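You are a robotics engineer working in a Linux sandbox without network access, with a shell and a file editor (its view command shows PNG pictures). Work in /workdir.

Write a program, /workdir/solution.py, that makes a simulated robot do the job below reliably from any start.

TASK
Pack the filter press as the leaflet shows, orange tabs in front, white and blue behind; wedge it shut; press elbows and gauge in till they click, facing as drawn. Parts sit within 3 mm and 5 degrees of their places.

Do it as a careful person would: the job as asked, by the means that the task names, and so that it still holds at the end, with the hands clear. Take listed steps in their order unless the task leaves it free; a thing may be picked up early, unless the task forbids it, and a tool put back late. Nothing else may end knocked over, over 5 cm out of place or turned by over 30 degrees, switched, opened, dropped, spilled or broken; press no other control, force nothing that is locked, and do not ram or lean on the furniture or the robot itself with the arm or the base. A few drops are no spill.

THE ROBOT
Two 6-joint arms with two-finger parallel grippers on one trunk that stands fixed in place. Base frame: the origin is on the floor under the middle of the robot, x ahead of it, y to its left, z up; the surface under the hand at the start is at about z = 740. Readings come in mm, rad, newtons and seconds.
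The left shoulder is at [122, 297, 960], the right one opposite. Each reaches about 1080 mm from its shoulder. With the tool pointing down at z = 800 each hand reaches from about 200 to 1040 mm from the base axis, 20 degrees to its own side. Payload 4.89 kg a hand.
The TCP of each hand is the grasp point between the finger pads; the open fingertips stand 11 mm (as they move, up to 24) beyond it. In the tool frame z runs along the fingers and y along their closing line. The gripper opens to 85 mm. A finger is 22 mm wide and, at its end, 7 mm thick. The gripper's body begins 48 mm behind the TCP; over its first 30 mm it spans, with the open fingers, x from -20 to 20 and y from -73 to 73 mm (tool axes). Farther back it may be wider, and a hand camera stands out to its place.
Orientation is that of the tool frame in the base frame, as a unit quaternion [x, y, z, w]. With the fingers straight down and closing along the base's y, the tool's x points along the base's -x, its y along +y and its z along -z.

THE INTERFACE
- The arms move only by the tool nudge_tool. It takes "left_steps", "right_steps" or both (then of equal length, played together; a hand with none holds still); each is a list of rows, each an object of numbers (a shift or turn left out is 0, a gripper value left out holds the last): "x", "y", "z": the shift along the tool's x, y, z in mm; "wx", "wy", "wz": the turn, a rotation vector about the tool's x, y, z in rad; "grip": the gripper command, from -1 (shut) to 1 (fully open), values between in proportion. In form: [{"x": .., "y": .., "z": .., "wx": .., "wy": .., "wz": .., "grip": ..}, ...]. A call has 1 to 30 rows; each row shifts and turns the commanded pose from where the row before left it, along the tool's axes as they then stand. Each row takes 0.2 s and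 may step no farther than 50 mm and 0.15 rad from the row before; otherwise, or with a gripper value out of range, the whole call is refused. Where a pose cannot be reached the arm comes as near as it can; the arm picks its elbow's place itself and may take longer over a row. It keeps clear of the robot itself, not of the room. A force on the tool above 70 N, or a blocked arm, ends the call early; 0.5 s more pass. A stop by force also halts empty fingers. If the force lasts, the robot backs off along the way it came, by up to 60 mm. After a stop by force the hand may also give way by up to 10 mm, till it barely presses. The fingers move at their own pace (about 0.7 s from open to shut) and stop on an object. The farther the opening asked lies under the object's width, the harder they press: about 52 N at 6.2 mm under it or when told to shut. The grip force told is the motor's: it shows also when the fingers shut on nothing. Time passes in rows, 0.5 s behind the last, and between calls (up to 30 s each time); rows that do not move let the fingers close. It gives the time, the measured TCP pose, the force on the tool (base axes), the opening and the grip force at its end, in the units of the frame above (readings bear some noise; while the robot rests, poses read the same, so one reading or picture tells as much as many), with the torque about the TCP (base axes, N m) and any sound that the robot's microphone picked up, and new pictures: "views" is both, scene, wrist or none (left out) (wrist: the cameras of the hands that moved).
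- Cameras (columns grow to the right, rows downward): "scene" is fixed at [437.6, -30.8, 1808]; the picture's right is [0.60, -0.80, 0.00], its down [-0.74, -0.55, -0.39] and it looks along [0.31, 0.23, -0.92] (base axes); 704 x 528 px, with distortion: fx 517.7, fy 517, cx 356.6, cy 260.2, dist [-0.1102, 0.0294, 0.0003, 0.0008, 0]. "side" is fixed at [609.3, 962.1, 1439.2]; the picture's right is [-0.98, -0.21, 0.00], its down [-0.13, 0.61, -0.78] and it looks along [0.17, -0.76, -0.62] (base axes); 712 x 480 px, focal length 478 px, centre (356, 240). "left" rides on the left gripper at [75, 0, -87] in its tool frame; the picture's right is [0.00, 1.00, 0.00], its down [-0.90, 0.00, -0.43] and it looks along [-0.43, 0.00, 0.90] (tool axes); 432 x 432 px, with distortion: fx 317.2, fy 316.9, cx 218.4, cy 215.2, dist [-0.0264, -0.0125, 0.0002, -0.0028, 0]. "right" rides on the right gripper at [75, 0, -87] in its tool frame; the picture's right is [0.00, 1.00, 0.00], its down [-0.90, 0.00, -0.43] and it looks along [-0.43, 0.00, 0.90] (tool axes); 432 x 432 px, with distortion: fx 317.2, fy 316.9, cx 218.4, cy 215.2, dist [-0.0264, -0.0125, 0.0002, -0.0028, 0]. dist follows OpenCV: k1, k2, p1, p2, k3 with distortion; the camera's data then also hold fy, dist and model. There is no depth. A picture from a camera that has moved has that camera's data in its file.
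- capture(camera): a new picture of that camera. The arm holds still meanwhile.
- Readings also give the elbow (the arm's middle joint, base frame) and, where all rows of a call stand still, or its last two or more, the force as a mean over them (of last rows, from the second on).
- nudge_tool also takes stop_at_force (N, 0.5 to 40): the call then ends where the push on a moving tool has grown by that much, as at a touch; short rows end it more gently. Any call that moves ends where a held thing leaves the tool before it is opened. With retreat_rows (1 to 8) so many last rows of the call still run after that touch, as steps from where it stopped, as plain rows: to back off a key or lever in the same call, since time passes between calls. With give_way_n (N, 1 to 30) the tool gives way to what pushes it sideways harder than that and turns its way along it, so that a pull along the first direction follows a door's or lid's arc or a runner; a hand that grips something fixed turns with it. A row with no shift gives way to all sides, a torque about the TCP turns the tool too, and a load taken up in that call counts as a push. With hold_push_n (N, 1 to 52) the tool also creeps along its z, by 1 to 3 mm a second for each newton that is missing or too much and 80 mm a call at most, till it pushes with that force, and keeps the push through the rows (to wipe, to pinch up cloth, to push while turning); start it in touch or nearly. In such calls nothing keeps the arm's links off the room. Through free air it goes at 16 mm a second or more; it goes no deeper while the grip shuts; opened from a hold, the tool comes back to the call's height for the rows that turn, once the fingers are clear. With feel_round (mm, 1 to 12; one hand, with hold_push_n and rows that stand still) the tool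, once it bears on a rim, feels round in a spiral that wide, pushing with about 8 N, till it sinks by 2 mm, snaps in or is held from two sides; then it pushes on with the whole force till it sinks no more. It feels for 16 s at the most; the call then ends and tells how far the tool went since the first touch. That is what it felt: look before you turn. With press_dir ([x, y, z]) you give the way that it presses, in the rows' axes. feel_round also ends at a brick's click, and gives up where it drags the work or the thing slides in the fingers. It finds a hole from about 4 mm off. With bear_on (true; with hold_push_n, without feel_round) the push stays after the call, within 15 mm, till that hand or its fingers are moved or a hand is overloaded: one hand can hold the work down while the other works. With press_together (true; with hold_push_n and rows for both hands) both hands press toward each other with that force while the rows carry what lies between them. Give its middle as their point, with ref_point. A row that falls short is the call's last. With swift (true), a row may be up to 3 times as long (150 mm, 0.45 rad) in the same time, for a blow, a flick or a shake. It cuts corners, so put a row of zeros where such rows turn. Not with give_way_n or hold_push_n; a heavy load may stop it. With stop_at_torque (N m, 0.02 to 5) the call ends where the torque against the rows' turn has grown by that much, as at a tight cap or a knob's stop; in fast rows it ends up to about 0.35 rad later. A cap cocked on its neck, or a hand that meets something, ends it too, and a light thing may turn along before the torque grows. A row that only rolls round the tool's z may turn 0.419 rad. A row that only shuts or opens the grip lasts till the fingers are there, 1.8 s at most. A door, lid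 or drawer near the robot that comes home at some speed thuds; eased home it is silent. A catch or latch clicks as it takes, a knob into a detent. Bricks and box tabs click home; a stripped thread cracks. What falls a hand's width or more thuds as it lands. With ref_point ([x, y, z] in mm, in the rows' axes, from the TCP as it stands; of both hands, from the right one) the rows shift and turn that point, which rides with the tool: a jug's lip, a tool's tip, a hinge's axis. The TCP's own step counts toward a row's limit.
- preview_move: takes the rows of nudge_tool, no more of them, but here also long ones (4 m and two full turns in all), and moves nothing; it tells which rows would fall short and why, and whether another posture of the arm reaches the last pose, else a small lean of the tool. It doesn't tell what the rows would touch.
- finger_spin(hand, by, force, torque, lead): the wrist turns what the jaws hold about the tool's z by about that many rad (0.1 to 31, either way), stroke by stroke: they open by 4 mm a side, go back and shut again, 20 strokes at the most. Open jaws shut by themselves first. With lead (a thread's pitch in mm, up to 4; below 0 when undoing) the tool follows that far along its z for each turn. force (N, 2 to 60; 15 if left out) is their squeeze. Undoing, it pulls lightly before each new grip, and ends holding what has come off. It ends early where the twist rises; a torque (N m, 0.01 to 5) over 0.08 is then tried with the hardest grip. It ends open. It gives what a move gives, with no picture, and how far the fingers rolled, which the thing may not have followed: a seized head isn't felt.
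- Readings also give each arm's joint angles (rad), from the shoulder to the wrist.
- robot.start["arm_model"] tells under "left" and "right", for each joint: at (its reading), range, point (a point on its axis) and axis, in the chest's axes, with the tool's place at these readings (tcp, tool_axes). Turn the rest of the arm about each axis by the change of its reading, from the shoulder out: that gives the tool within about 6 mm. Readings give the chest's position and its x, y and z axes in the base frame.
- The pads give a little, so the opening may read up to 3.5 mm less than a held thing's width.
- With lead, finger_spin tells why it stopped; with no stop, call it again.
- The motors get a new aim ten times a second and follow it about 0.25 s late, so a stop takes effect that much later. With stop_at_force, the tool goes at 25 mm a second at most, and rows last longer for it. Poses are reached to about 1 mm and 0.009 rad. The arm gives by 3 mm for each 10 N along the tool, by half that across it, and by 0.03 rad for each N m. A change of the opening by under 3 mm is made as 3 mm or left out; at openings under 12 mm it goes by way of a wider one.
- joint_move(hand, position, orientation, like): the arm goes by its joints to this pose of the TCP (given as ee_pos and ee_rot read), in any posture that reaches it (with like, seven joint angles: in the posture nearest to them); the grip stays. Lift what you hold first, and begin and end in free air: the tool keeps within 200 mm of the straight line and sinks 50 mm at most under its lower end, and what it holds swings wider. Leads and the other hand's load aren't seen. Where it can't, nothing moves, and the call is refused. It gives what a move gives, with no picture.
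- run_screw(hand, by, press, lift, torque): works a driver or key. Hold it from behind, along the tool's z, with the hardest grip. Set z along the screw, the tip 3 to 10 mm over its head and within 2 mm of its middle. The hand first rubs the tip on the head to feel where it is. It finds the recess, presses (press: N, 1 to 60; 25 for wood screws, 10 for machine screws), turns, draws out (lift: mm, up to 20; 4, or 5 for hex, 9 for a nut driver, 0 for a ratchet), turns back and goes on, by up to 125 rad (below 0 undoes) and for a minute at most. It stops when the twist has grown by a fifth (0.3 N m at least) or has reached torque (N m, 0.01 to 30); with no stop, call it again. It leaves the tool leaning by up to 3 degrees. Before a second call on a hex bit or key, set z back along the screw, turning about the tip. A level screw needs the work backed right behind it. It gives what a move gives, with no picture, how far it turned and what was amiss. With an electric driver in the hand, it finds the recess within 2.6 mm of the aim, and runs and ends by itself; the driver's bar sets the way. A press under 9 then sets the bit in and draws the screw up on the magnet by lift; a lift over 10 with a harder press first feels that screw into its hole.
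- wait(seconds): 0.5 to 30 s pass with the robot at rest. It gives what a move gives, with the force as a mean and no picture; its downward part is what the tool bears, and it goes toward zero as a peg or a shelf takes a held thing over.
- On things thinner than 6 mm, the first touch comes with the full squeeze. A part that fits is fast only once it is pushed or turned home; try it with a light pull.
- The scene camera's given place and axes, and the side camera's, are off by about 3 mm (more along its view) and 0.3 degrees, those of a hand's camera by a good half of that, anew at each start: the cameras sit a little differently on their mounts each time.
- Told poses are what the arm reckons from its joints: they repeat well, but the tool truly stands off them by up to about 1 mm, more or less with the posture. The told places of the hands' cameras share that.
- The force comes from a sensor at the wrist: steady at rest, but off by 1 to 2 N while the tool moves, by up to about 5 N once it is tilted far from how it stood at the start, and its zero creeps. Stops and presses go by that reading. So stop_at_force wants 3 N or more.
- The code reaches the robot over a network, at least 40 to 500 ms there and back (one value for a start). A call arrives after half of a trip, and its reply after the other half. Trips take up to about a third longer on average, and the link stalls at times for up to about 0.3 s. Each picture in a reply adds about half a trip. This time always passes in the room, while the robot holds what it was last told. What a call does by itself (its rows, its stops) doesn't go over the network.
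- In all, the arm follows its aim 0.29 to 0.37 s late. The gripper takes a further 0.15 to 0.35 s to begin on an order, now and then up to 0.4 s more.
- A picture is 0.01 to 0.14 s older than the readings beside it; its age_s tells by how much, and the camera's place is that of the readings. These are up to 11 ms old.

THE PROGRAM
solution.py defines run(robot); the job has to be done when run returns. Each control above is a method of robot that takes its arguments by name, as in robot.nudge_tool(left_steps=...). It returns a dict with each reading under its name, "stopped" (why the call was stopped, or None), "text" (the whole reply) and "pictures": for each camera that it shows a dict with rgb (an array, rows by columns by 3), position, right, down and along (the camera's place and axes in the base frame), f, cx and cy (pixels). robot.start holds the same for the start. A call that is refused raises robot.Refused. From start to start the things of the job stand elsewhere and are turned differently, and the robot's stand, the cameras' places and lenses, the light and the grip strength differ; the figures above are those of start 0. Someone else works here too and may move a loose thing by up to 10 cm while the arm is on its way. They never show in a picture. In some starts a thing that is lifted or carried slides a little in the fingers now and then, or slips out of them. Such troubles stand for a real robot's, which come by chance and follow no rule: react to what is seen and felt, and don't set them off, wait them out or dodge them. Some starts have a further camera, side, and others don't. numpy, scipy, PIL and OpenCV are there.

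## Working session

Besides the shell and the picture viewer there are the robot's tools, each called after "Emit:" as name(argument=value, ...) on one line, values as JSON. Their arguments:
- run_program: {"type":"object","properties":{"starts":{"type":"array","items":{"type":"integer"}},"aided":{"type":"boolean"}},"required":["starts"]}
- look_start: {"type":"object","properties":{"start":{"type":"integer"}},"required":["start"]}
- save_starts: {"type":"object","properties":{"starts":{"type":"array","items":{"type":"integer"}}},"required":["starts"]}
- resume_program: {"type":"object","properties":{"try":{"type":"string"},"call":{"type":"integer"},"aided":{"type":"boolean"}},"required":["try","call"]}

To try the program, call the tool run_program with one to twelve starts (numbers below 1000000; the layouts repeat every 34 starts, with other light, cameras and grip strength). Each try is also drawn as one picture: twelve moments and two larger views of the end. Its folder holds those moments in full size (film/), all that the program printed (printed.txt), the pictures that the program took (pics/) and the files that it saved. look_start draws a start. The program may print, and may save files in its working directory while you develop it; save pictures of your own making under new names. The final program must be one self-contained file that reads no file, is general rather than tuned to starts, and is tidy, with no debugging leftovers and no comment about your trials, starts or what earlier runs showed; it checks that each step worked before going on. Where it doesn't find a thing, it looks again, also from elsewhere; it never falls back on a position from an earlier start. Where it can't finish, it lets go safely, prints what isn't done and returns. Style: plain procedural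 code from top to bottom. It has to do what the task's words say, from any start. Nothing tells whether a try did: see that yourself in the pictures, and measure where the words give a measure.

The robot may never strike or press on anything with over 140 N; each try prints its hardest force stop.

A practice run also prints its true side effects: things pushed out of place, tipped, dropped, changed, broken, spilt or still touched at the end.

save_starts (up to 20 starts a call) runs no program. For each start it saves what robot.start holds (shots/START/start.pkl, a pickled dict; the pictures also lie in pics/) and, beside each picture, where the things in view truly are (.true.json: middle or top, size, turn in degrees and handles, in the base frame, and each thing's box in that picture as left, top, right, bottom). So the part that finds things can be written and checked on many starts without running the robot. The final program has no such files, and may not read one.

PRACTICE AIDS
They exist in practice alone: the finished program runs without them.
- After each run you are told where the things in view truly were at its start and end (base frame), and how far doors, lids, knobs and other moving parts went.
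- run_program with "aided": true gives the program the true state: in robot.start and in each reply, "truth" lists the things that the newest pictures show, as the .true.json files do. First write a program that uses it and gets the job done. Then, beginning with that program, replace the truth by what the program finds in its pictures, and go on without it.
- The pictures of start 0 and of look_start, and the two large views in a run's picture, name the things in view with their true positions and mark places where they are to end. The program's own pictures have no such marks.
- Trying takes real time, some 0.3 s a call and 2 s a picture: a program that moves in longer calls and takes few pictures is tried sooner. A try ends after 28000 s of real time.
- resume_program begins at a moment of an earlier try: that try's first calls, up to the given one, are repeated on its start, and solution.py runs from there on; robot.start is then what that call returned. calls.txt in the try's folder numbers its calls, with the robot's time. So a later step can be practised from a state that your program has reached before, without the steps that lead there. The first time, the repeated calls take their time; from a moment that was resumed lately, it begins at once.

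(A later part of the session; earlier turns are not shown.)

```bash
cd /workdir; cat src/p1_geometry.py src/p2_vision.py
```

```text
"""Pack the filter press, wedge it shut, and press in its elbows and its gauge.

Lengths are in mm, angles in degrees unless they are joint angles. Poses are 4 x 4 matrices.
A thing is a dict with a kind, a shape and a pose; a shape is a set of coloured convex solids.
The shapes serve for finding things in pictures and for keeping the hands clear of them.
"""
import contextlib
import functools
import itertools

import cv2
import numpy as np
from numpy.linalg import inv, norm
from scipy.spatial import ConvexHull
from scipy.spatial.distance import cdist
from scipy.spatial.transform import Rotation

TABLE = 740.0
HANDS = ("left", "right")
OTHER = {"left": "right", "right": "left"}
X, Y, Z = np.eye(3)

# The leaflet: what goes where in the stand's frame (x from head to tail, y from front to back).
PACK = ["white plate", "orange frame", "blue plate", "orange frame"] * 2 + ["white plate", "orange frame", "blue plate"]
HEAD_FACE = -85.0
SEATS = [(kind, (HEAD_FACE + 7 + 14 * i, 0, 0)) for i, kind in enumerate(PACK)]
SEATS += [("follower", (78, 0, 0)), ("wedge", (98.5, 0, 0))]
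SEATS += [("red elbow", (-137, -26, 71)), ("blue elbow", (-137, 26, 71)), ("gauge", (-97, 0, 106))]

# Colour, thickness and the tab's place of all that hangs on the rails.
PLATES = {"white plate": ("pale", 14, 20), "blue plate": ("blue", 14, 20), "orange frame": ("orange", 14, -20),
          "follower": ("green", 18, 0), "wedge": ("yellow", 22, 0)}
RACKS = {"frame rack": ["orange frame"] * 5 + ["follower"],
         "plate rack": ["white plate", "blue plate"] * 3 + ["wedge"]}
RACK_PITCH = 38.0
ARM_RADIUS = 62.0

state = {}
world = []


class Trouble(Exception):
    """A step did not work."""


class NoWay(Trouble):
    """An arm cannot get to where it is wanted."""


class Mishap(Trouble):
    """Things may no longer be where they were thought to be."""


# ---------------------------------------------------------------- poses

def shift(offset):
    pose = np.eye(4)
    pose[:3, 3] = offset
    return pose


BACK = shift((0, 0, -65))


def turn(axis, degrees, about=(0, 0, 0)):
    pose = np.eye(4)
    pose[:3, :3] = cv2.Rodrigues(np.radians(degrees) * np.asarray(axis, float))[0]
    pose[:3, 3] = about - pose[:3, :3] @ about
    return pose


def unit(vector):
    return vector / (norm(vector, axis=-1, keepdims=True) + 1e-12)


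def ranked(options):
    """Tuples in the order of their first item, a cost."""
    return sorted(options, key=lambda option: option[0])


def pointing(z, y, position):
    """The pose with these z and y axes."""
    pose = shift(position)
    pose[:3, :3] = np.column_stack([np.cross(y, z), y, z])
    return pose


def carry(pose, points):
    return np.asarray(points, float) @ pose[:3, :3].T + pose[:3, 3]


def rotation_vector(pose):
    return Rotation.from_matrix(pose[..., :3, :3]).as_rotvec()


def apart(a, b, point=(0, 0, 0)):
    """Distance (at a point of the thing) and angle between two poses."""
    return norm(carry(a, point) - carry(b, point)), np.degrees(norm(rotation_vector(inv(a) @ b)))


def steps(start, goal, length=20.0, angle=6.0):
    """Poses along the straight way from start to goal, without the start."""
    distance, degrees = apart(start, goal)
    count = int(max(1, np.ceil(distance / length), np.ceil(degrees / angle)))
    axis = unit(rotation_vector(inv(start) @ goal))
    return [shift((goal - start)[:3, 3] * part) @ start @ turn(axis, degrees * part)
            for part in np.arange(1, count + 1) / count]


# ---------------------------------------------------------------- shapes

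# How the materials look when the table has its usual colour: redness, yellowness and their spread.
TINTS = {"wood": (0.115, 0.245, 0.045), "orange": (0.31, 0.44, 0.09), "red": (0.56, 0.06, 0.13),
         "blue": (-0.30, -0.30, 0.12), "green": (-0.19, 0.11, 0.065), "yellow": (0.08, 0.62, 0.10),
         "neutral": (-0.01, 0.01, 0.045)}
# Each colour is made of tints, each between a darkest and a brightest value.
COLOURS = {name: [(name, 0, 999)] for name in ("wood", "orange", "red", "blue", "yellow")}
COLOURS.update({"green": [("green", 0, 150)], "grey": [("neutral", 55, 205), ("green", 100, 205)],
                "white": [("neutral", 130, 999)], "pale": [("neutral", 75, 999)], "black": [("neutral", 0, 110)], "plain": []})
COLOURS.update({"brass": COLOURS["yellow"] + COLOURS["orange"], "frame rack": COLOURS["orange"] + COLOURS["green"],
                "plate rack": [("neutral", 170, 999)] + COLOURS["blue"] + COLOURS["yellow"]})
CHANNELS = list(COLOURS)


def prism(colour, corners, low, high, axis=2, smooth=False):
    """A convex outline in the two axes that follow the given one, drawn out along that axis."""
    corners = np.asarray(corners, float)
    return CHANNELS.index(colour), corners[ConvexHull(corners).vertices], low, high, axis, smooth


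def box(colour, xs, ys, zs):
    return prism(colour, list(itertools.product(xs, ys)), *zs)


def circle(centre, radius, count):
    angles = (np.arange(count) + 0.5) * 2 * np.pi / count
    return centre + radius * np.column_stack([np.cos(angles), np.sin(angles)])


def cylinder(colour, centre, radius, low, high, axis=2):
    return prism(colour, circle(centre, radius, 24), low, high, axis, True)


def spread(low, high, spacing):
    count = max(1, round((high - low) / spacing))
    return low + (high - low) * (np.arange(count) + 0.5) / count


def sample_solid(solid, spacing):
    """Planes, edge samples (point, tangent, both normals) and skin samples (point, normal) of a solid."""
    _, corners, low, high, axis, smooth = solid
    sides = np.roll(corners, -1, axis=0) - corners
    along = np.column_stack([unit(sides), np.zeros(len(sides))])
    normals = np.cross(along, Z)
    edges, sharp, skin = [], [], []
    for i, corner in enumerate(corners):
        spots = corner + np.outer(spread(0, norm(sides[i]), spacing), along[i, :2])
        rim = [[(*spot, z), along[i], normals[i], cap] for spot in spots for z, cap in ((low, -Z), (high, Z))]
        upright = [[(*corner, z), Z, normals[i], normals[i - 1]] for z in spread(low, high, spacing)]
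        edges += rim + upright
        sharp += [True] * len(rim) + [not smooth] * len(upright)
        if not smooth or i % 2 == 0:
            skin += [[(*spot, z), normals[i]] for spot in spots for z in spread(low, high, spacing)]
    offsets = (normals[:, :2] * corners).sum(1)
    for spot in itertools.product(*(spread(a, b, spacing) for a, b in zip(corners.min(0), corners.max(0)))):
        if (normals[:, :2] @ spot < offsets).all():
            skin += [[(*spot, low), -Z], [(*spot, high), Z]]
    planes = np.column_stack([np.roll([*normals, -Z, Z], axis + 1, axis=1), -np.r_[offsets, -low, high]])
    points = [(*corner, z) for corner in corners for z in (low, high)]
    edges, skin, points = (np.roll(rows, axis + 1, axis=-1) for rows in (edges, skin, points))
    return planes, edges, np.array(sharp), skin, points


def make_shape(solids, spacing):
    planes, edges, sharp, skin, corners = zip(*(sample_solid(solid, spacing) for solid in solids))
    edge_colour, skin_colour = (np.repeat([solid[0] for solid in solids], [len(rows) for rows in samples])
                                for samples in (edges, skin))
    shape = dict(planes=np.vstack(planes), first=np.cumsum([0] + [len(rows) for rows in planes[:-1]]),
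                 colours=np.array([solid[0] for solid in solids]))
    edges, sharp, skin, corners = (np.concatenate(rows) for rows in (edges, sharp, skin, corners))
    lean = 0.3 * (edges[:, 2] - edges[:, 3]) + 0.02 * (edges[:, 2] + edges[:, 3])
    real = (depth(shape, edges[:, 0] + lean) > 0) & (depth(shape, edges[:, 0] - lean + 0.04 * (edges[:, 2] + edges[:, 3])) > 0)
    bare = depth(shape, skin[:, 0] + 0.3 * skin[:, 1]) > 0
    shape.update(edges=edges[real], sharp=sharp[real], edge_colour=edge_colour[real], skin=skin[bare],
                 skin_colour=skin_colour[bare], low=corners.min(0), high=corners.max(0),
                 hull=np.vstack([corners, edges[real & sharp, 0]]), middle=(corners.min(0) + corners.max(0)) / 2)
    return shape


def depth(shape, points):
    """How far the points lie outside a shape, at least."""
    return np.maximum.reduceat(points @ shape["planes"][:, :3].T + shape["planes"][:, 3], shape["first"], 1).min(1)


def plate_solids(kind):
    colour, thickness, tab = PLATES[kind]
    faces = (-thickness / 2, thickness / 2)
    solids = [box(colour, faces, (-52, 52), (85.5, 95)), box(colour, faces, (tab - 9, tab + 9), (95, 119))]
    if kind == "wedge":
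        return solids + [prism(colour, [(85.5, -11), (85.5, 11), (72, -11), (72, 11), (26, -3), (26, 3)], -35, 35, 1)]
    foot = [(-35, 35), (35, 35), (-28, 25), (28, 25)]
    if kind == "orange frame":
        return solids + [prism(colour, foot, *faces, 0), *(box(colour, faces, ys, (35, 85.5)) for ys in ((-35, -25), (25, 35)))]
    return solids + [prism(colour, foot + [(-35, 85.5), (35, 85.5)], *faces, 0)]


def rack_solids(kind):
    end = len(RACKS[kind]) * RACK_PITCH / 2
    solids = [box("grey", (-end, end), (-50, 50), (0, 6))]
    for side in (-1, 1):
        solids += [box("grey", (side * end, side * (end + 7)), (-50, 50), (0, 85)),
                   box("grey", (-end, end), (side * 38, side * 48), (70, 85))]
    return solids


def rack_slots(kind):
    return (np.arange(len(RACKS[kind])) - (len(RACKS[kind]) - 1) / 2) * RACK_PITCH


@functools.cache
def shape_of(kind):
    if kind in PLATES:
        return make_shape(plate_solids(kind), 5)
    if kind in RACKS:
        return make_shape(rack_solids(kind), 9)
    if kind.startswith("full "):
        lugs = [box(kind[5:], (x - 7, x + 7), (-52, 52), (85.5, 95)) for x in rack_slots(kind[5:])]
        return make_shape(rack_solids(kind[5:]) + lugs, 9)
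    if kind.endswith("elbow"):
        colour = kind.split()[0]
        return make_shape([cylinder(colour, (0, 0), 8.4, 0, 26.7), cylinder(colour, (0, 0), 4.9, -8.6, 0),
                           cylinder(colour, (0, 19), 4.2, -29.7, -6, 0)], 2.5)
    if kind == "gauge":
        return make_shape([cylinder("black", (35, 0), 21.7, -8, 8, 1), cylinder("white", (35, 0), 19, -8.4, -8, 1),
                           cylinder("brass", (0, 0), 3.5, 8.2, 14),
                           cylinder("brass", (0, 0), 8.5, 0, 8.2), cylinder("brass", (0, 0), 4.9, -8.6, 0)], 3)
    if kind == "stand":
        return make_shape([
            box("green", (-155, 155), (-57.5, 57.5), (0, 14.5)), box("green", (-109, -85), (-50, 50), (14.5, 96)),
            box("green", (110, 130), (-50, 50), (14.5, 95)), box("green", (-152, -109), (-41.5, 41.5), (14.5, 61)),
            box("plain", (-85, 110), (-48, -38), (70.5, 85.4)), box("plain", (-85, 110), (38, 48), (70.5, 85.4)),
            box("plain", (-85, 110), (-44, 44), (14.5, 17)), cylinder("brass", (-97, 0), 9, 96, 106),
            cylinder("red", (-137, -26), 9, 61, 71), cylinder("blue", (-137, 26), 9, 61, 71)], 7)
    if kind == "pad edges":
        return make_shape([box("plain", xs, np.multiply(ys, side), zs) for side in (-1, 1) for xs, ys, zs in (
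            ((10.9, 11), (44.2, 49.3), (-26.3, 7.8)), ((-11, -10.9), (42.8, 42.9), (-24, 4)))], 1.5)
    if kind == "bar":
        return make_shape([box("grey", (-93, 93), (-22, 22), (0, 17.5))], 7)
    return make_shape([prism("white", [(0, 0), (148.5, 257.2), (150.5, 256.2), (2, -1)], -210, 210, 0)], 20)


def new_thing(kind, pose=None):
    return dict(kind=kind, shape=shape_of(kind), pose=pose, on=None, seat=None, clicked=False, tries=0, redo=False)


def middle(thing):
    return carry(thing["pose"], thing["shape"]["middle"])


def size_of(thing):
    return norm(thing["shape"]["high"] - thing["shape"]["low"])


def others(*things):
    """All located things but these."""
    return [thing for thing in world if thing["pose"] is not None and not any(thing is one for one in things)]


def fingertip(width):
    """How far the fingertips stand beyond the TCP."""
    return np.sqrt(57.5 ** 2 - (width / 2 - 5.7) ** 2) - 33.4


@functools.cache
def gripper_shape(width):
    tip, inner = fingertip(width), width / 2
    swing = np.arcsin(37 / 57.5) - np.arcsin((inner - 5.7) / 57.5)
    knuckle = np.array([inner + 7.5, tip - 44.5])
    heel = knuckle + (18, -6.5)
    crank = np.array([30.6 + 31.7 * np.cos(swing - 0.12), -85 + 31.7 * np.sin(swing - 0.12)])
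    fingers = []
    solids = [prism("black", [(-20, -48), (20, -48), (-43, -85), (43, -85), (-43, -98), (43, -98)], -18, 18, 0),
              prism("black", circle((0, 0), 42, 10), -220, -96), box("black", (-56, -30), (-21, 21), (-120, -79)),
              prism("black", [(-85, 91), (-98, 64), (-119, 74), (-106, 101), (-125, 38), (-112, 38)], -22, 22, 1)]
    for side in ((-1, 1), (1, 1)):
        def link(*joints):
            return np.vstack([circle(joint, 6.5, 8) for joint in joints]) * side
        back = [(inner + 7, tip - 5), (inner + 12, tip - 9), (inner + 15, tip - 40), (inner + 7, tip - 40)]
        pad = [(z, x * sign) for z, x in ((tip - 37.5, 11), (tip - 3, 11), (tip, 8)) for sign in (-1, 1)]
        fingers += [prism("black", pad, *sorted((side[0] * inner, side[0] * (inner + 6.8))), 1),
                    prism("black", np.multiply(back, side), -8, 8, 0)]
        solids += [prism("black", link(knuckle + (2, 8), heel), -8, 8, 0),
                   prism("black", link(knuckle, (14, -80)), -18, 18, 0),
                   prism("black", link(heel, crank), -12, 12, 0),
                   prism("black", link(crank, (30.6, -85)), -12, 12, 0)]
    shape = make_shape(fingers + solids, 20)
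    shape["hull"] = np.unique(np.vstack([shape["hull"], make_shape(fingers, 6)["hull"]]).round(1), axis=0)
    return shape


def gripper(pose, width):
    return dict(kind="gripper", shape=gripper_shape(round(min(max(width, 0), 85))), pose=pose)


# ---------------------------------------------------------------- pictures

# How far a fit may shift a thing along three axes and turn it about them.
STANDING = (10, 10, 0.5, 0.1, 0.1, 5)
SETTLED = (3, 3, 0.3, 0.05, 0.05, 1)
LYING = (10, 10, 0.5, 2, 2, 10)
HANGING = (5, 3, 1, 1, 3, 3)
PLUGGED = (1, 1, 4, 1, 1, 10)
FREE = (5, 5, 5, 8, 8, 8)


def project(view, points):
    local = (points - view["pose"][:3, 3]) @ view["pose"][:3, :3]
    x, y = (np.clip(local[..., i] / np.maximum(local[..., 2], 1), -1.3, 1.3) for i in (0, 1))
    k1, k2, p1, p2, k3 = view["dist"]
    r = x * x + y * y
    scale = 1 + r * (k1 + r * (k2 + r * k3))
    return np.stack([x * scale + 2 * p1 * x * y + p2 * (r + 2 * x * x),
                     y * scale + 2 * p2 * x * y + p1 * (r + 2 * y * y)], -1) * view["focal"] + view["centre"]


def colour_at(view, pixels, channel):
    """How well the pixels match a colour, 0 to 1; nothing matches outside the picture."""
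    pixels = np.clip(pixels + 0.5, 0, view["size"] - 1).astype(int)
    return view["colours"][pixels[..., 1], pixels[..., 0], channel]


def tints(rgb):
    red, green, blue = np.moveaxis(rgb, -1, 0)
    return (red - green) / (red + green + 15), (green - blue) / (green + blue + 15)
< truncated lines 335-387 >
...= leave)] = 1
            nearer = enter.min(1) < share[near]
            share[near[nearer]], colour[near[nearer]] = enter[nearer].min(1), shape["colours"][enter[nearer].argmin(1)]
    return share, colour


def hidden(eye, points, things, grow=-0.3):
    """Which of the points lie behind or in one of the things."""
    return first_hit(eye, points, things, grow)[0] < 1


def in_sight(view, points, group):
    pixels = project(view, points)
    seen = (pixels > 4).all(1) & (pixels < view["size"] - 5).all(1)
    eye = view["pose"][:3, 3]
    seen[seen] = ~hidden(eye, points[seen], group + others(*group) + view["hands"])
    return seen


def gather(group, samples, colours):
    """The edge or skin samples of some things in the base frame, and their colours."""
    rows = [thing["shape"][samples] @ thing["pose"][:3, :3].T for thing in group]
    for row, thing in zip(rows, group):
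        row[:, 0] += thing["pose"][:3, 3]
    return np.concatenate(rows), np.concatenate([thing["shape"][colours] for thing in group])


def thinned(keep, colour, most):
    """The same choice of samples, but not many more than so many of each colour."""
    counts = np.bincount(colour[keep], minlength=len(CHANNELS))
    return keep & (np.arange(len(keep)) * 0.618 % 1 * counts[colour] < most)


def visible_skin(view, group):
    skin, colour = gather(group, "skin", "skin_colour")
    keep = (unit(view["pose"][:3, 3] - skin[:, 0]) * skin[:, 1]).sum(1) > 0.25
    keep = thinned(keep & (colour != CHANNELS.index("plain")), colour, 200)
    keep[keep] = in_sight(view, skin[keep, 0], group)
    return skin[keep, 0], colour[keep]


def visible_edges(view, group):
    """Points, tangents and colours of the edges in sight, and the way out of the outline where they lie on it."""
    edges, colour = gather(group, "edges", "edge_colour")
    sight = unit(view["pose"][:3, 3] - edges[:, 0])
    facing = (edges[:, 2:] * sight[:, None]).sum(2) > 0
    outline = facing[:, 0] != facing[:, 1]
    keep = outline | (facing[:, 0] & np.concatenate([thing["shape"]["sharp"] for thing in group]))
    keep[keep] = in_sight(view, edges[keep, 0], group)
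    outward = unit(np.cross(edges[:, 1], sight))
    outward *= (np.sign((outward * (edges[:, 2] + edges[:, 3])).sum(1)) * outline)[:, None]
    return edges[keep, 0], edges[keep, 1], colour[keep], outward[keep]


def find_edges(view, points, tangents, colour, reach):
    """For each edge sample: how far off the picture's edge lies, across which direction, and how clear it is."""
    pixels = project(view, points)
    along = unit(project(view, points + tangents) - pixels)
    across = along[:, ::-1] * (-1, 1)
    offsets = np.arange(-np.ceil(reach) - 2, np.ceil(reach) + 2.1, 0.5)
    line = pixels[:, None] + offsets[:, None] * across[:, None]
    profile = sum(cv2.remap(view["lab"], (line + i * along[:, None]).astype(np.float32), None, cv2.INTER_LINEAR,
                            borderMode=cv2.BORDER_REPLICATE) for i in (-1, 0, 1)) / 3
    slope = norm(profile[:, 2:] - profile[:, :-2], axis=2)
    before, here, after = slope[:, 2:-4], slope[:, 3:-3], slope[:, 4:-2]
    match = colour_at(view, line, colour[:, None])
    own = np.maximum(match[:, :-8], match[:, 8:]) + abs(match[:, :-8] - match[:, 8:])
    merit = np.sqrt(here) * (here >= before) * (here > after) * (0.4 + own)
    merit *= np.exp(-0.5 * (offsets[4:-4] / (0.8 * reach)) ** 2)
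    best = np.arange(len(points)), merit.argmax(1)
    before, here, after = before[best], here[best], after[best]
    gap = offsets[4:-4][best[1]] + np.clip(0.25 * (before - after) / np.minimum(before - 2 * here + after, -1e-6), -1, 1)
    return gap, across, np.clip((here - 0.8) / 3, 0, 1) * (merit[best] > 0)


def put(group, poses, motion=np.eye(4)):
    for thing, pose in zip(group, poses):
        thing["pose"] = motion @ pose


def fit(group, views, freedom, axes=None, reaches=(7, 5, 3.5, 2.5, 2, 1.5, 1.5)):
    """Move the things as one, so that their edges lie on those in the views.

    freedom tells how far they may shift along and turn about the axes: by default the base's, in their middle.
    """
    axes = shift(middle(group[0])) if axes is None else axes
    slacks = [view["slack"] * norm(view["pose"][:3, 3] - middle(group[0])) for view in views]
    prior = np.r_[freedom, np.repeat(slacks, 2)] ** -2.0
    values, motion, poses = np.zeros(len(prior)), np.eye(4), [thing["pose"] for thing in group]
    for index, reach in enumerate(reaches):
        if index % 3 == 0:
            samples, sampled_at = [visible_edges(view, group) for view in views], motion
        since = motion @ inv(sampled_at)
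        slopes, gaps, weights = [], [], []
        for i, (view, (points, tangents, colour, _)) in enumerate(zip(views, samples)):
            if len(points) == 0:
                continue
            sideways = view["pose"][:3, :2]
            points = carry(since, points) + sideways @ values[6 + 2 * i:8 + 2 * i]
            gap, across, weight = find_edges(view, points, tangents @ since[:3, :3].T, colour, reach)
            pull = np.stack([((project(view, points + 0.1 * axis) - project(view, points)) * across).sum(1)
                             for axis in (X, Y, Z)], 1) / 0.1
            slope = np.zeros((len(points), len(prior)))
            slope[:, :3] = pull @ axes[:3, :3]
            slope[:, 3:6] = np.radians(np.cross(points - carry(axes, values[:3]), pull)) @ axes[:3, :3]
            slope[:, 6 + 2 * i:8 + 2 * i] = pull @ sideways
            slopes.append(slope), gaps.append(gap), weights.append(weight)
        if not slopes:
            return
        slope, gap, weight = np.vstack(slopes), np.concatenate(gaps), np.concatenate(weights)
        change = np.zeros(len(prior))
        for scale in (1.0, 0.6, 0.4, 0.3, 0.3, 0.3):
            trust = weight / (1 + ((gap - slope @ change) / (scale * reach)) ** 2) ** 2 / 4
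            change = np.linalg.solve(slope.T * trust @ slope + np.diag(prior), slope.T @ (trust * gap) - prior * values)
        values += change
        motion = axes @ shift(values[:3]) @ turn(values[3:6], 1) @ inv(axes)
        put(group, poses, motion)


def edge_share(group, views):
    """The share of the things' outline that lies on edges in the views."""
    hits = []
    for view in views:
        points, tangents, colour, outward = visible_edges(view, group)
        outline = outward.any(1)
        if outline.any():
            gap, _, weight = find_edges(view, points[outline], tangents[outline], colour[outline], 2.5)
            hits += list(weight * np.clip(1.6 - abs(gap) / 1.25, 0, 1))
    return np.mean(hits) if len(hits) >= 10 else 0.0


def colour_share(group, views):
    """The share of the things' skin that shows its own colour in the views."""
    hits = []
    for view in views:
        points, colour = visible_skin(view, group)
        hits += list(colour_at(view, project(view, points), colour))
    return np.mean(hits) if len(hits) >= 5 else 0.0


def agreement(group, views):
    """How well the views bear out the things' poses, 0 to 1."""
    return np.sqrt(edge_share(group, views) * colour_share(group, views))


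def colour_scores(view, group, offsets, blur):
    """For each offset of the things: how well their colours fill their outline and end at it."""
    inside, colour = visible_skin(view, group)
    if len(inside) < 5:
        return np.zeros(len(offsets))
    weight = np.bincount(colour)[colour] ** -0.5
    score = colour_at(view, project(view, inside + offsets[:, None]), colour) @ (weight / weight.sum())
    points, _, colour, outward = visible_edges(view, group)
    eye = view["pose"][:3, 3]
    halo = points + outward * blur
    keep = thinned(outward.any(1) & ~hidden(eye, eye + 3 * (halo - eye), group), colour, 80)
    if keep.any():
        score -= 0.6 * colour_at(view, project(view, halo[keep] + offsets[:, None]), colour[keep]).mean(1)
    return score


def grid(reach, spacing, axes=(X, Y)):
    line = np.arange(-(reach // spacing), reach // spacing + 1) * spacing
    offsets = np.array(list(itertools.product(line, repeat=len(axes)))) @ np.array(axes)
    return offsets[norm(offsets, axis=1) <= reach * 1.1]


def hunt(group, views, motions, offsets, freedom, axes=None, tries=3):
    """Try the things at each motion and offset, fit the likeliest ones and keep the best. Returns its agreement."""
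    poses = [thing["pose"] for thing in group]
    blur = 2 + np.sort(norm(offsets, axis=1))[1] / 2
    guesses = []
    for motion in motions:
        put(group, poses, motion)
        scores = sum(colour_scores(view, group, offsets, blur) for view in views)
        guesses.append((-scores.max(), shift(offsets[scores.argmax()]) @ motion))
    results = []
    for _, motion in ranked(guesses)[:tries]:
        put(group, poses, motion)
        fit(group, views, freedom, axes)
        results.append((agreement(group, views), group[0]["pose"] @ inv(poses[0])))
    score, motion = ranked(results)[-1]
    put(group, poses, motion)
    return score


def telling_colours(view, pixels, behind):
    """How well the pixels match each colour. Before a grey rack, white has to be brighter and redder than that."""
    match, rack = colour_at(view, pixels, slice(None)), behind == CHANNELS.index("grey")
    if rack.any():
        column, row = np.clip(pixels[rack] + 0.5, 0, view["size"] - 1).astype(int).T
        whiteness = view["lab"][row, column] @ (0.12, 1, 0)
        for name in ("white", "pale"):
            match[rack, CHANNELS.index(name)] *= np.clip((whiteness - np.median(whiteness) - 3) / 2, 0, 1)
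    return match


def evidence(view, part, target, radius, count=150):
    """A small picture around a target. For each pixel: how far away the known things are, and how much
    it speaks for each colour rather than for what those things usually look like."""
    eye = view["pose"][:3, 3]
    ahead = unit(target - eye)
    camera = pointing(ahead, unit(np.cross(ahead, view["pose"][:3, 0])), eye)
    line = np.linspace(-radius, radius, count) / norm(target - eye)
    rays = np.stack(np.meshgrid(line, line, [1.0]), -1).reshape(-1, 3) @ camera[:3, :3].T
    length = (eye[2] - state["table"]) / np.maximum(-rays[:, 2], 0.05)
    ends = eye + rays * length[:, None]
    share, behind = first_hit(eye, ends, others(part) + view["hands"])
    pixels = project(view, ends)
    inside = (pixels > 1).all(1) & (pixels < view["size"] - 2).all(1) & ((share < 1) | over_table(ends))
    behind[~inside] = -1
    match = telling_colours(view, pixels, behind)
    usual = np.zeros_like(match)
    for colour in set(behind[inside]):
        usual[behind == colour] = match[behind == colour].mean(0)
    usual = usual.clip(0.05, 0.7)
    odds = np.log((0.3 + 0.4 * match) / (usual * match + (1 - usual) * (1 - match))) * inside[:, None]
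    return inv(camera), line, (share * length).reshape(count, count), odds.reshape(count, count, -1)


def support(shape, maps, turns, places, count):
    """How much the evidence speaks for a shape with each of these turns and places of its middle, by so many samples."""
    chosen = np.linspace(0, len(shape["skin"]) - 1, count).astype(int)
    points, normals, total = shape["skin"][chosen, 0] - shape["middle"], shape["skin"][chosen, 1], 0
    for to_camera, line, distance, odds in maps:
        axes = (to_camera[:3, :3] @ turns).transpose(0, 2, 1)
        centres = carry(to_camera, places)[:, None]
        local = points @ axes + centres
        facing = (-(normals @ axes) * unit(centres)).sum(2).clip(0)
        cells = np.rint((local[..., :2] / local[..., 2:] - line[0]) / (line[1] - line[0])).clip(0, len(line) - 1)
        column, row = np.moveaxis(cells.astype(int), -1, 0)
        seen = local[..., 2] < distance[row, column] + 2
        total += (facing * seen * odds[row, column, shape["skin_colour"][chosen]]).mean(1)
    return total / len(maps)


def likely_poses(shape, maps, spot, reach):
    """Poses of a shape near a spot that explain the evidence, found by trial and selection."""
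    size, random = norm(shape["high"] - shape["low"]), state["random"]
    turns = Rotation.from_quat(random.normal(size=(30000, 4))).as_matrix()
    places = spot + random.uniform(-reach, reach, (len(turns), 3))
    places[:, 2] = state["table"] + abs(places[:, 2] - state["table"])
    best = np.argsort(-support(shape, maps, turns, places, 40))[:1500]
    for scale in np.geomspace(1, 0.15, 6):
        turns, places = turns[best], places[best]
        scores = support(shape, maps, turns, places, 200)
        for _ in range(min(60, 12000 // len(scores))):
            sway = random.normal(0, scale, (len(scores), 6)) * random.uniform(0.1, 1, (len(scores), 1))
            new_turns = Rotation.from_rotvec(0.7 * sway[:, :3]).as_matrix() @ turns
            new_places = places + size / 7 * sway[:, 3:]
            new_scores = support(shape, maps, new_turns, new_places, 200)
            better = new_scores > scores
            turns[better], places[better], scores[better] = new_turns[better], new_places[better], new_scores[better]
        best = np.argsort(-scores)[:len(scores) * 3 // 5]
    poses = []
    for index in best:
        pose = pointing(turns[index, :, 2], turns[index, :, 1], places[index]) @ shift(-shape["middle"])
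        if all(sum(apart(pose, other, shape["middle"])) > 18 for other in poses):
            poses.append(pose)
    return poses[:12]


def rummage(part, views, spot, reach):
    """Find a part near a spot, however it lies. Returns its agreement, less a fine for sticking in other things."""
    shape, results = part["shape"], []
    maps = [evidence(view, part, spot, reach + size_of(part) / 2) for view in views]

    def weigh(pose):
        part["pose"] = pose
        for _ in range(2):
            fit([part], views, FREE)
        score, skin = agreement([part], views), carry(part["pose"], shape["skin"][:, 0])
        lift = Z * np.clip(state["table"] - skin[:, 2].min(), 0, 4)
        part["pose"] = shift(lift) @ part["pose"]
        score -= 2 * np.clip(-gaps(skin + lift, np.zeros(len(skin)), others(part)) - 2, 0, 3).mean()
        results.append((score, support(shape, maps, part["pose"][None, :3, :3], middle(part)[None], 400)[0], part["pose"]))

    def leader():
        most = max(0.05, *(result[1] for result in results))
        return max(results, key=lambda result: result[0] + 0.6 * result[1] / most)

    known = [] if part["pose"] is None else [part["pose"]]
    for pose in known + likely_poses(shape, maps, spot, reach):
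        weigh(pose)
    seek(part, views, carry(leader()[2], shape["middle"]) * (1, 1, 0) + Z * state["table"], 24)
    for pose in [part["pose"], *(leader()[2] @ turn(Z, angle) for angle in (90, 180, 270))]:
        weigh(pose)
    for sway in state["random"].normal(size=(12, 6)):
        weigh(leader()[2] @ shift(2 * sway[:3]) @ turn(sway[3:], 5, shape["middle"]))
    score, backing, part["pose"] = leader()
    return score if backing > 0 else 0.0
```

```bash
cd /workdir; sed -n 28,86p src/p2_vision.py; cat src/p3_motion.py
```

```text
def tints(rgb):
    red, green, blue = np.moveaxis(rgb, -1, 0)
    return (red - green) / (red + green + 15), (green - blue) / (green + blue + 15)


def wood_gain(rgb):
    """The gain for each channel that gives the table its usual colour."""
    pixels = cv2.blur(rgb, (5, 5))[::4, ::4].reshape(-1, 3).astype(float)
    tint = np.column_stack(tints(pixels))
    centre = np.array(TINTS["wood"][:2])
    for reach in (0.13, 0.08, 0.05, 0.04):
        wooden = (norm(tint - centre, axis=1) < reach) & (pixels.mean(1) > 50)
        if wooden.mean() < 0.03:
            return None
        centre = np.median(tint[wooden], axis=0)
    return np.array([185, 145, 85]) / np.percentile(pixels[wooden], 65, axis=0)


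def make_view(picture, gain, hands=(), slack=0.0001):
    """A picture with its camera, the colour of each pixel, the hands that may hide something in it,
    and the angle (rad) by which the camera may be off."""
    rgb = cv2.GaussianBlur((picture["rgb"] * gain).astype(np.float32), (0, 0), 0.7)
    burnt = picture["rgb"].min(2) > 240
    rgb[burnt] = rgb[burnt].mean(1, keepdims=True)
    redness, yellowness = tints(rgb)
    light = rgb.mean(2)
    match = {name: np.exp(-((redness - a) ** 2 + (yellowness - b) ** 2 / 2) / (2 * width ** 2))
             for name, (a, b, width) in TINTS.items()}
    total = sum(match.values()) + 0.02
    channels = [sum((match[name] * np.clip(np.minimum(light - dark, bright - light) / 20 + 0.5, 0, 1)
                     for name, dark, bright in parts), 0 * total) / total for parts in COLOURS.values()]
    colours = np.pad(np.stack(channels, -1)[1:-1, 1:-1], ((1, 1), (1, 1), (0, 0)))
    return dict(pose=pointing(picture["along"], picture["down"], picture["position"]), colours=colours,
                focal=np.array([picture["f"], picture.get("fy", picture["f"])]), centre=(picture["cx"], picture["cy"]),
                dist=picture.get("dist", np.zeros(5)), size=np.array(rgb.shape[1::-1]), hands=list(hands), slack=slack,
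                lab=cv2.cvtColor(np.clip(rgb / 300, 0, 1), cv2.COLOR_RGB2Lab))


def first_hit(eye, points, things, grow=-0.3):
    """At which share of its way the ray to each point meets one of the things (1 if it does not), and which colour.

    A solid with the eye in it, such as a camera's own housing, does not count.
    """
    share, colour = np.ones(len(points)), np.full(len(points), CHANNELS.index("wood"))
    for thing in things:
        shape, local = thing["shape"], inv(thing["pose"])
        origin = carry(local, eye)
        rays = carry(local, points) - origin + 1e-9
        walls = (shape["low"] - abs(grow) - origin) / rays, (shape["high"] + abs(grow) - origin) / rays
        near = np.flatnonzero(np.minimum(*walls).max(1).clip(0) < np.minimum(np.maximum(*walls).min(1), share))
        if len(near):
            slope = rays[near] @ shape["planes"][:, :3].T + 1e-12
            cross = (grow - shape["planes"] @ np.r_[origin, 1]) / slope
            enter = np.maximum.reduceat(np.where(slope < 0, cross, 0), shape["first"], 1)
            leave = np.minimum.reduceat(np.where(slope > 0, cross, 1), shape["first"], 1)
            enter[(enter <= 0) | (enter >= leave)] = 1
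            nearer = enter.min(1) < share[near]
            share[near[nearer]], colour[near[nearer]] = enter[nearer].min(1), shape["colours"][enter[nearer].argmin(1)]
    return share, colour
# ---------------------------------------------------------------- arms

def read_arm(start, hand):
    """The six turning joints of an arm and its tool in the base frame, as they stand at the start."""
    model = start["arm_model"][hand]
    chest = pointing(start["chest axes"][2], start["chest axes"][1], start["chest position"])
    real = norm(model["axis"], axis=1) > 0.5
    return dict(at=np.array(model["at"])[real], limits=np.array(model["range"])[real],
                axes=unit(np.array(model["axis"])[real] @ chest[:3, :3].T), points=carry(chest, model["point"])[real],
                tool=chest @ pointing(model["tool_axes"][2], model["tool_axes"][1], model["tcp"]))


def angle_about(axis, a, b):
    return np.arctan2((np.cross(a, b) * axis).sum(-1), (a * b).sum(-1) - (a * axis).sum(-1) * (b * axis).sum(-1))


def spun(axis, angles):
    return Rotation.from_rotvec(np.outer(angles, axis))


def solve_arm(hand, poses):
    """For poses of the tool: the joint angles, whether the arm gets there, and the middles of its joints."""
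    arm = state["arms"][hand]
    axes, points = arm["axes"], arm["points"]
    side = axes[1]
    motion = np.asarray(poses) @ inv(arm["tool"])
    home = points[5] + axes[5] * ((points[4] - points[5]) @ axes[5])
    wrist = motion[:, :3, :3] @ home + motion[:, :3, 3] - points[0]
    offset = (home - points[0]) @ side
    radial = np.sqrt(np.maximum((wrist[:, :2] ** 2).sum(1) - offset ** 2, 0))
    outward = unit((home - points[0] - offset * side) * (1, 1, 0))
    pan = angle_about(axes[0], np.outer(radial, outward) + offset * side, wrist)
    back = spun(axes[0], -pan)
    last = back.apply(motion[:, :3, :3] @ axes[5])
    link = unit(np.cross(side, last)) * np.sign(np.cross(side, axes[5]) @ axes[4])
    corner = back.apply(wrist) + points[0] - link * ((home - points[4]) @ axes[4])
    upper, fore, span = (v - np.multiply.outer(v @ side, side) for v in
                         (points[2] - points[1], points[4] - points[2], corner - points[1]))
    cosine = ((span ** 2).sum(1) - upper @ upper - fore @ fore) / (2 * norm(upper) * norm(fore))
    bend = np.arccos(cosine.clip(-1, 1)) - angle_about(side, upper, fore)
    lift = angle_about(side, upper + spun(side, bend).apply(fore), span)
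    pitch = angle_about(side, axes[4], link)
    joints = arm["at"] + np.column_stack([
        pan, lift, bend * np.sign(axes[2] @ side), (pitch - lift - bend) * np.sign(axes[3] @ side),
        angle_about(link, spun(side, pitch).apply(axes[5]), last),
        angle_about(last, link, back.apply(motion[:, :3, :3] @ axes[4]))])
    centre = arm["limits"].mean(1)
    joints = (joints - centre + np.pi) % (2 * np.pi) - np.pi + centre
    reached = (abs(joints - centre) < np.ptp(arm["limits"], axis=1) / 2 - 0.06).all(1)
    reached &= (cosine < np.cos(0.22)) & (radial > 230) & (abs(last @ side) < 0.95)
    elbow = points[1] + spun(side, lift).apply(points[2] - points[1])
    forearm = corner + side * ((points[3] - points[4]) @ side)
    middles = [points[1] + 0 * elbow, points[1] + spun(side, lift).apply(upper), elbow, forearm, corner]
    middles = [back.inv().apply(spot - points[0]) for spot in middles] + [wrist]
    return joints, reached, np.stack(middles, 1) + points[0]


def arm_balls(middles):
    """Balls of ARM_RADIUS that cover the arm's links."""
    shares = [(0, 1, 0.4), (0, 1, 0.7), (0, 1, 1), *((2, 3, share) for share in np.linspace(0, 1, 6)),
              (3, 4, 0.5), (3, 4, 1), (4, 5, 1)]
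    return np.stack([middles[:, a] * (1 - share) + middles[:, b] * share for a, b, share in shares], 1)


def gaps(points, radii, things):
    """How far each ball stays from the things and the table; more than 20 is not told."""
    result = np.minimum(points[:, 2] - state["table"] - radii, 20)
    low, high = (points - radii[:, None]).min(0), (points + radii[:, None]).max(0)
    for thing in things:
        shape, doubt = thing["shape"], thing.get("doubt", 0)
        centre = middle(thing)
        if norm(centre - centre.clip(low, high)) < norm(shape["high"] - shape["low"]) / 2 + doubt + 20:
            local = carry(inv(thing["pose"]), points)
            near = np.flatnonzero(np.maximum(shape["low"] - local, local - shape["high"]).max(1) < radii + doubt + 20)
            if len(near):
                result[near] = np.minimum(result[near], depth(shape, local[near]) - radii[near] - doubt)
    return result


def clearance(hand, poses, width, things, load=None, other_arm=None):
    """For each pose of the tool: how far hand, arm and load stay from the things; far below 0 out of reach."""
    poses = np.asarray(poses)
    _, reached, middles = solve_arm(hand, poses)
    if not reached.all():
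        return np.where(reached, 20.0, -999.0)
    local = gripper(None, width)["shape"]["hull"]
    radii = np.clip(-0.08 * local[:, 2], 0, 8)
    if load is not None:
        local, radii = np.vstack([local, load]), np.r_[radii, np.zeros(len(load))]
    balls = arm_balls(middles)
    points = np.concatenate([local @ poses[:, :3, :3].transpose(0, 2, 1) + poses[:, None, :3, 3], balls], 1)
    radii = np.tile(np.r_[radii, np.full(balls.shape[1], ARM_RADIUS)], len(poses))
    points = points.reshape(-1, 3)
    result = gaps(points, radii, things)
    if other_arm is not None:
        theirs = arm_balls(solve_arm(OTHER[hand], [other_arm])[2])[0]
        result = np.minimum(result, cdist(points, theirs).min(1) - radii - ARM_RADIUS)
    return result.reshape(len(poses), -1).min(1)


def free_leg(hand, start, goal):
    """Poses on the straight line from start to goal, turning as the joints would, so that none runs out."""
    arm = state["arms"][hand]
    ends = solve_arm(hand, [start, goal])[0] - arm["at"]

    def sample(count):
        shares = np.linspace(0, 1, count + 1)
        turned = Rotation.identity()
        for axis, (first, last) in zip(arm["axes"], ends.T):
            turned = turned * spun(axis, first + (last - first) * shares)
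        poses = np.tile(start, (count + 1, 1, 1))
        poses[:, :3, :3] = turned.as_matrix() @ arm["tool"][:3, :3]
        poses[:, :3, 3] += np.outer(shares, (goal - start)[:3, 3])
        return poses

    rough = sample(12)
    most = np.degrees(norm(rotation_vector(inv(rough[:-1]) @ rough[1:]), axis=1).max())
    return [*sample(int(max(apart(start, goal)[0] / 21, 12 * most / 3.8)) + 1)[1:-1], goal]


def surroundings(hand):
    """What a hand has to keep clear of now."""
    held = [state["held"][hand][0]] if state["held"][hand] else []
    return others(*held) + [gripper(state["tool"][OTHER[hand]], state["width"][OTHER[hand]])]


def route(hand, goal, width):
    """A free way for the tool from where it is to the goal, if need be one that is tight near its ends; or None."""
    start, things = state["aim"][hand], surroundings(hand)
    load = state["held"][hand] and carry(state["held"][hand][1], state["held"][hand][0]["shape"]["hull"])
    base = state["arms"][hand]["points"][0]

    def room(poses):
        return np.minimum.reduce([clearance(hand, poses, opening, things, load, state["tool"][OTHER[hand]])
                                  for opening in {width, state["width"][hand]}])

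    def raised(pose, height, inward):
        return shift(unit((base - pose[:3, 3]) * (1, 1, 0)) * inward + Z * max(0, height - pose[2, 3])) @ pose

    def margin(path, most, growth):
        ends = (min(at_end, most + 2) - 2 + growth * norm(path[:, :3, 3] - end[:3, 3], axis=1)
                for at_end, end in ((at_start, start), (at_goal, goal)))
        return np.minimum(np.minimum(*ends), 10)

    at_start, at_goal, tight = room([start])[0], room([goal])[0], None
    if at_goal < 0:
        return None
    ways = [[]] + [[raised(start, state["table"] + height, inward * a), raised(goal, state["table"] + height, inward * b)]
                   for inward in (0, 70, 160) for height in (200, 270, 340, 420)
                   for a, b in ([(1, 1), (0, 1), (1, 0)] if inward else [(0, 0)])]
    ways[5:5] = [[start @ BACK, *way, goal @ BACK] for way in ways[1:4]]
    upright = shift(unit((goal[:3, 3] + start[:3, 3]) / 2 * (1, 1, 0)) * 560 + Z * (state["table"] + 330))
    ways += [[way[0], upright @ turn(Z, yaw) @ turn(Y, 180), way[1]]
             for way in ways[1:5] + ways[8:14] for yaw in (0, 90, -90)]
    for stops in ways:
        if stops and not solve_arm(hand, stops)[1].all():
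            continue
        stops = [start, *stops, goal]
        path = np.array([pose for a, b in zip(stops, stops[1:]) for pose in free_leg(hand, a, b)])
        joints, reached, _ = solve_arm(hand, path)
        reached[:2] |= at_start < -900
        if not reached.all() or abs(np.diff(joints, axis=0)).max(initial=0) > 0.45:
            continue
        left = room(path)
        if (left >= margin(path, 10, 0.1)).all():
            return list(path[(len(path) - 1) % 2::2])
        if tight is None and (left >= margin(path, 2, 0.04)).all():
            tight = list(path)
    return tight


# ---------------------------------------------------------------- moving

def note(reply):
    """Take in the readings of a reply."""
    state["views"] = {}
    for hand in HANDS:
        tool = shift(reply[hand + "_ee_pos"])
        tool[:3, :3] = Rotation.from_quat(reply[hand + "_ee_rot"]).as_matrix()
        state["tool"][hand], state["width"][hand] = tool, round(reply[hand + "_width"])
        if state["held"][hand]:
            part, in_hand = state["held"][hand]
            part["pose"] = tool @ in_hand
    return reply


def hold(hand, part):
    state["held"][hand] = part, inv(state["tool"][hand]) @ part["pose"]


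def holder(part):
    return next((hand for hand in HANDS if state["held"][hand] and state["held"][hand][0] is part), None)


def lose(part, why):
    """Forget where a part is."""
    if holder(part):
        state["held"][holder(part)] = None
    part.update(last=middle(part), pose=None, on=None)
    raise Mishap(f"the {part['kind']} {why}")


def send(hand, path, width=None, **options):
    """Move the tool through the poses. Returns why it stopped, or None."""
    for first in range(0, len(path), 30):
        poses = [state["aim"][hand], *path[first:first + 30]]
        moves = [inv(a) @ b for a, b in zip(poses, poses[1:])]
        rows = [dict(zip(("x", "y", "z", "wx", "wy", "wz"), map(float, [*move[:3, 3], *rotation_vector(move)]))) for move in moves]
        if width is not None and first == 0:
            rows[0]["grip"] = float(np.clip(width / 42.5 - 1, -1, 1))
        try:
            reply = note(state["robot"].nudge_tool(**{hand + "_steps": rows}, **options))
        except state["robot"].Refused as refusal:
            raise Trouble(f"a move was refused: {refusal}")
        state["clicks"] += "snap" in reply["text"] or "click" in reply["text"]
        tool, stopped = state["tool"][hand], reply["stopped"]
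        distance, degrees = apart(poses[-1], tool)
        if stopped and "row's line" in stopped:
            line = [pose for a, b in zip(poses, poses[1:]) for pose in [a, *steps(a, b, 0.3)]]
            state["aim"][hand] = min(line, key=lambda pose: sum(apart(pose, tool)))
        elif stopped or "hold_push_n" in options:
            state["aim"][hand] = tool
        elif norm(reply[hand + "_ft_force"]) > 4.5 and distance < 25 or distance < 1.4 and degrees < 0.8:
            state["aim"][hand] = poses[-1]
        else:
            state["aim"][hand] = tool
            stopped = "the arm fell short" if distance > 12 or degrees > 6 else None
        for who, load in state["held"].items():
            if load and (state["width"][who] < 5 or who == hand and "left the tool" in (stopped or "")):
                lose(load[0], "slipped out of the fingers")
        if stopped:
            return stopped
    return None


def set_width(hand, width):
    send(hand, [state["aim"][hand]], width)


def slide(hand, goal, force=None, length=20.0):
    """Go straight to the goal, with a force at most. Returns why it stopped, or None."""
    if force:
        return send(hand, steps(state["aim"][hand], goal, min(length, 5), 3), stop_at_force=force)
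    return send(hand, steps(state["aim"][hand], goal, length) + [goal])


def follow(hand, path, width=None):
    """Go along a free way. Returns whether the hand got to its end."""
    state["parked"][hand] = False
    stopped = send(hand, path + path[-1:] * 2, width)
    if stopped and stopped != "the arm fell short":
        raise Mishap(f"the {hand} arm was stopped: {stopped}")
    return not stopped


def travel(hand, goal, width=None):
    """Go to the goal through free air; the other arm makes room if it has to."""
    other = OTHER[hand]
    for _ in range(3):
        path = route(hand, goal, state["width"][hand] if width is None else width)
        if path and follow(hand, path, width):
            return
        if not state["parked"][other] and not state["held"][other]:
            park(other)
        elif not path:
            break
    raise NoWay(f"there is no free way for the {hand} hand")


def park(hand):
    """Put an arm high up at its own side, out of the other's way and out of the scene camera's sight."""
    if state["parked"][hand]:
        return
    side = 1 if hand == "left" else -1
    base = state["arms"][hand]["points"][0] * (1, 1, 0) + Z * (state["table"] + 370)
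    options = [shift(base) @ turn(Z, side * swing) @ shift((reach, 0, 0)) @ turn(Z, yaw) @ turn(Y, 180)
               for swing, reach in ((50, 340), (25, 350), (0, 380)) for yaw in (0, 90, -90)]
    joints, reached, _ = solve_arm(hand, [state["aim"][hand], *options])
    for index in np.argsort(abs(joints[1:, 5] - joints[0, 5]) + 4 * (np.arange(len(options)) // 3)):
        path = reached[1 + index] and route(hand, options[index], state["width"][hand])
        if path and follow(hand, path):
            state["parked"][hand] = True
            return
    raise NoWay(f"the {hand} arm cannot be parked")


def park_free_hands():
    for hand in (*HANDS, "left"):
        if not state["held"][hand]:
            with contextlib.suppress(NoWay):
                park(hand)
```

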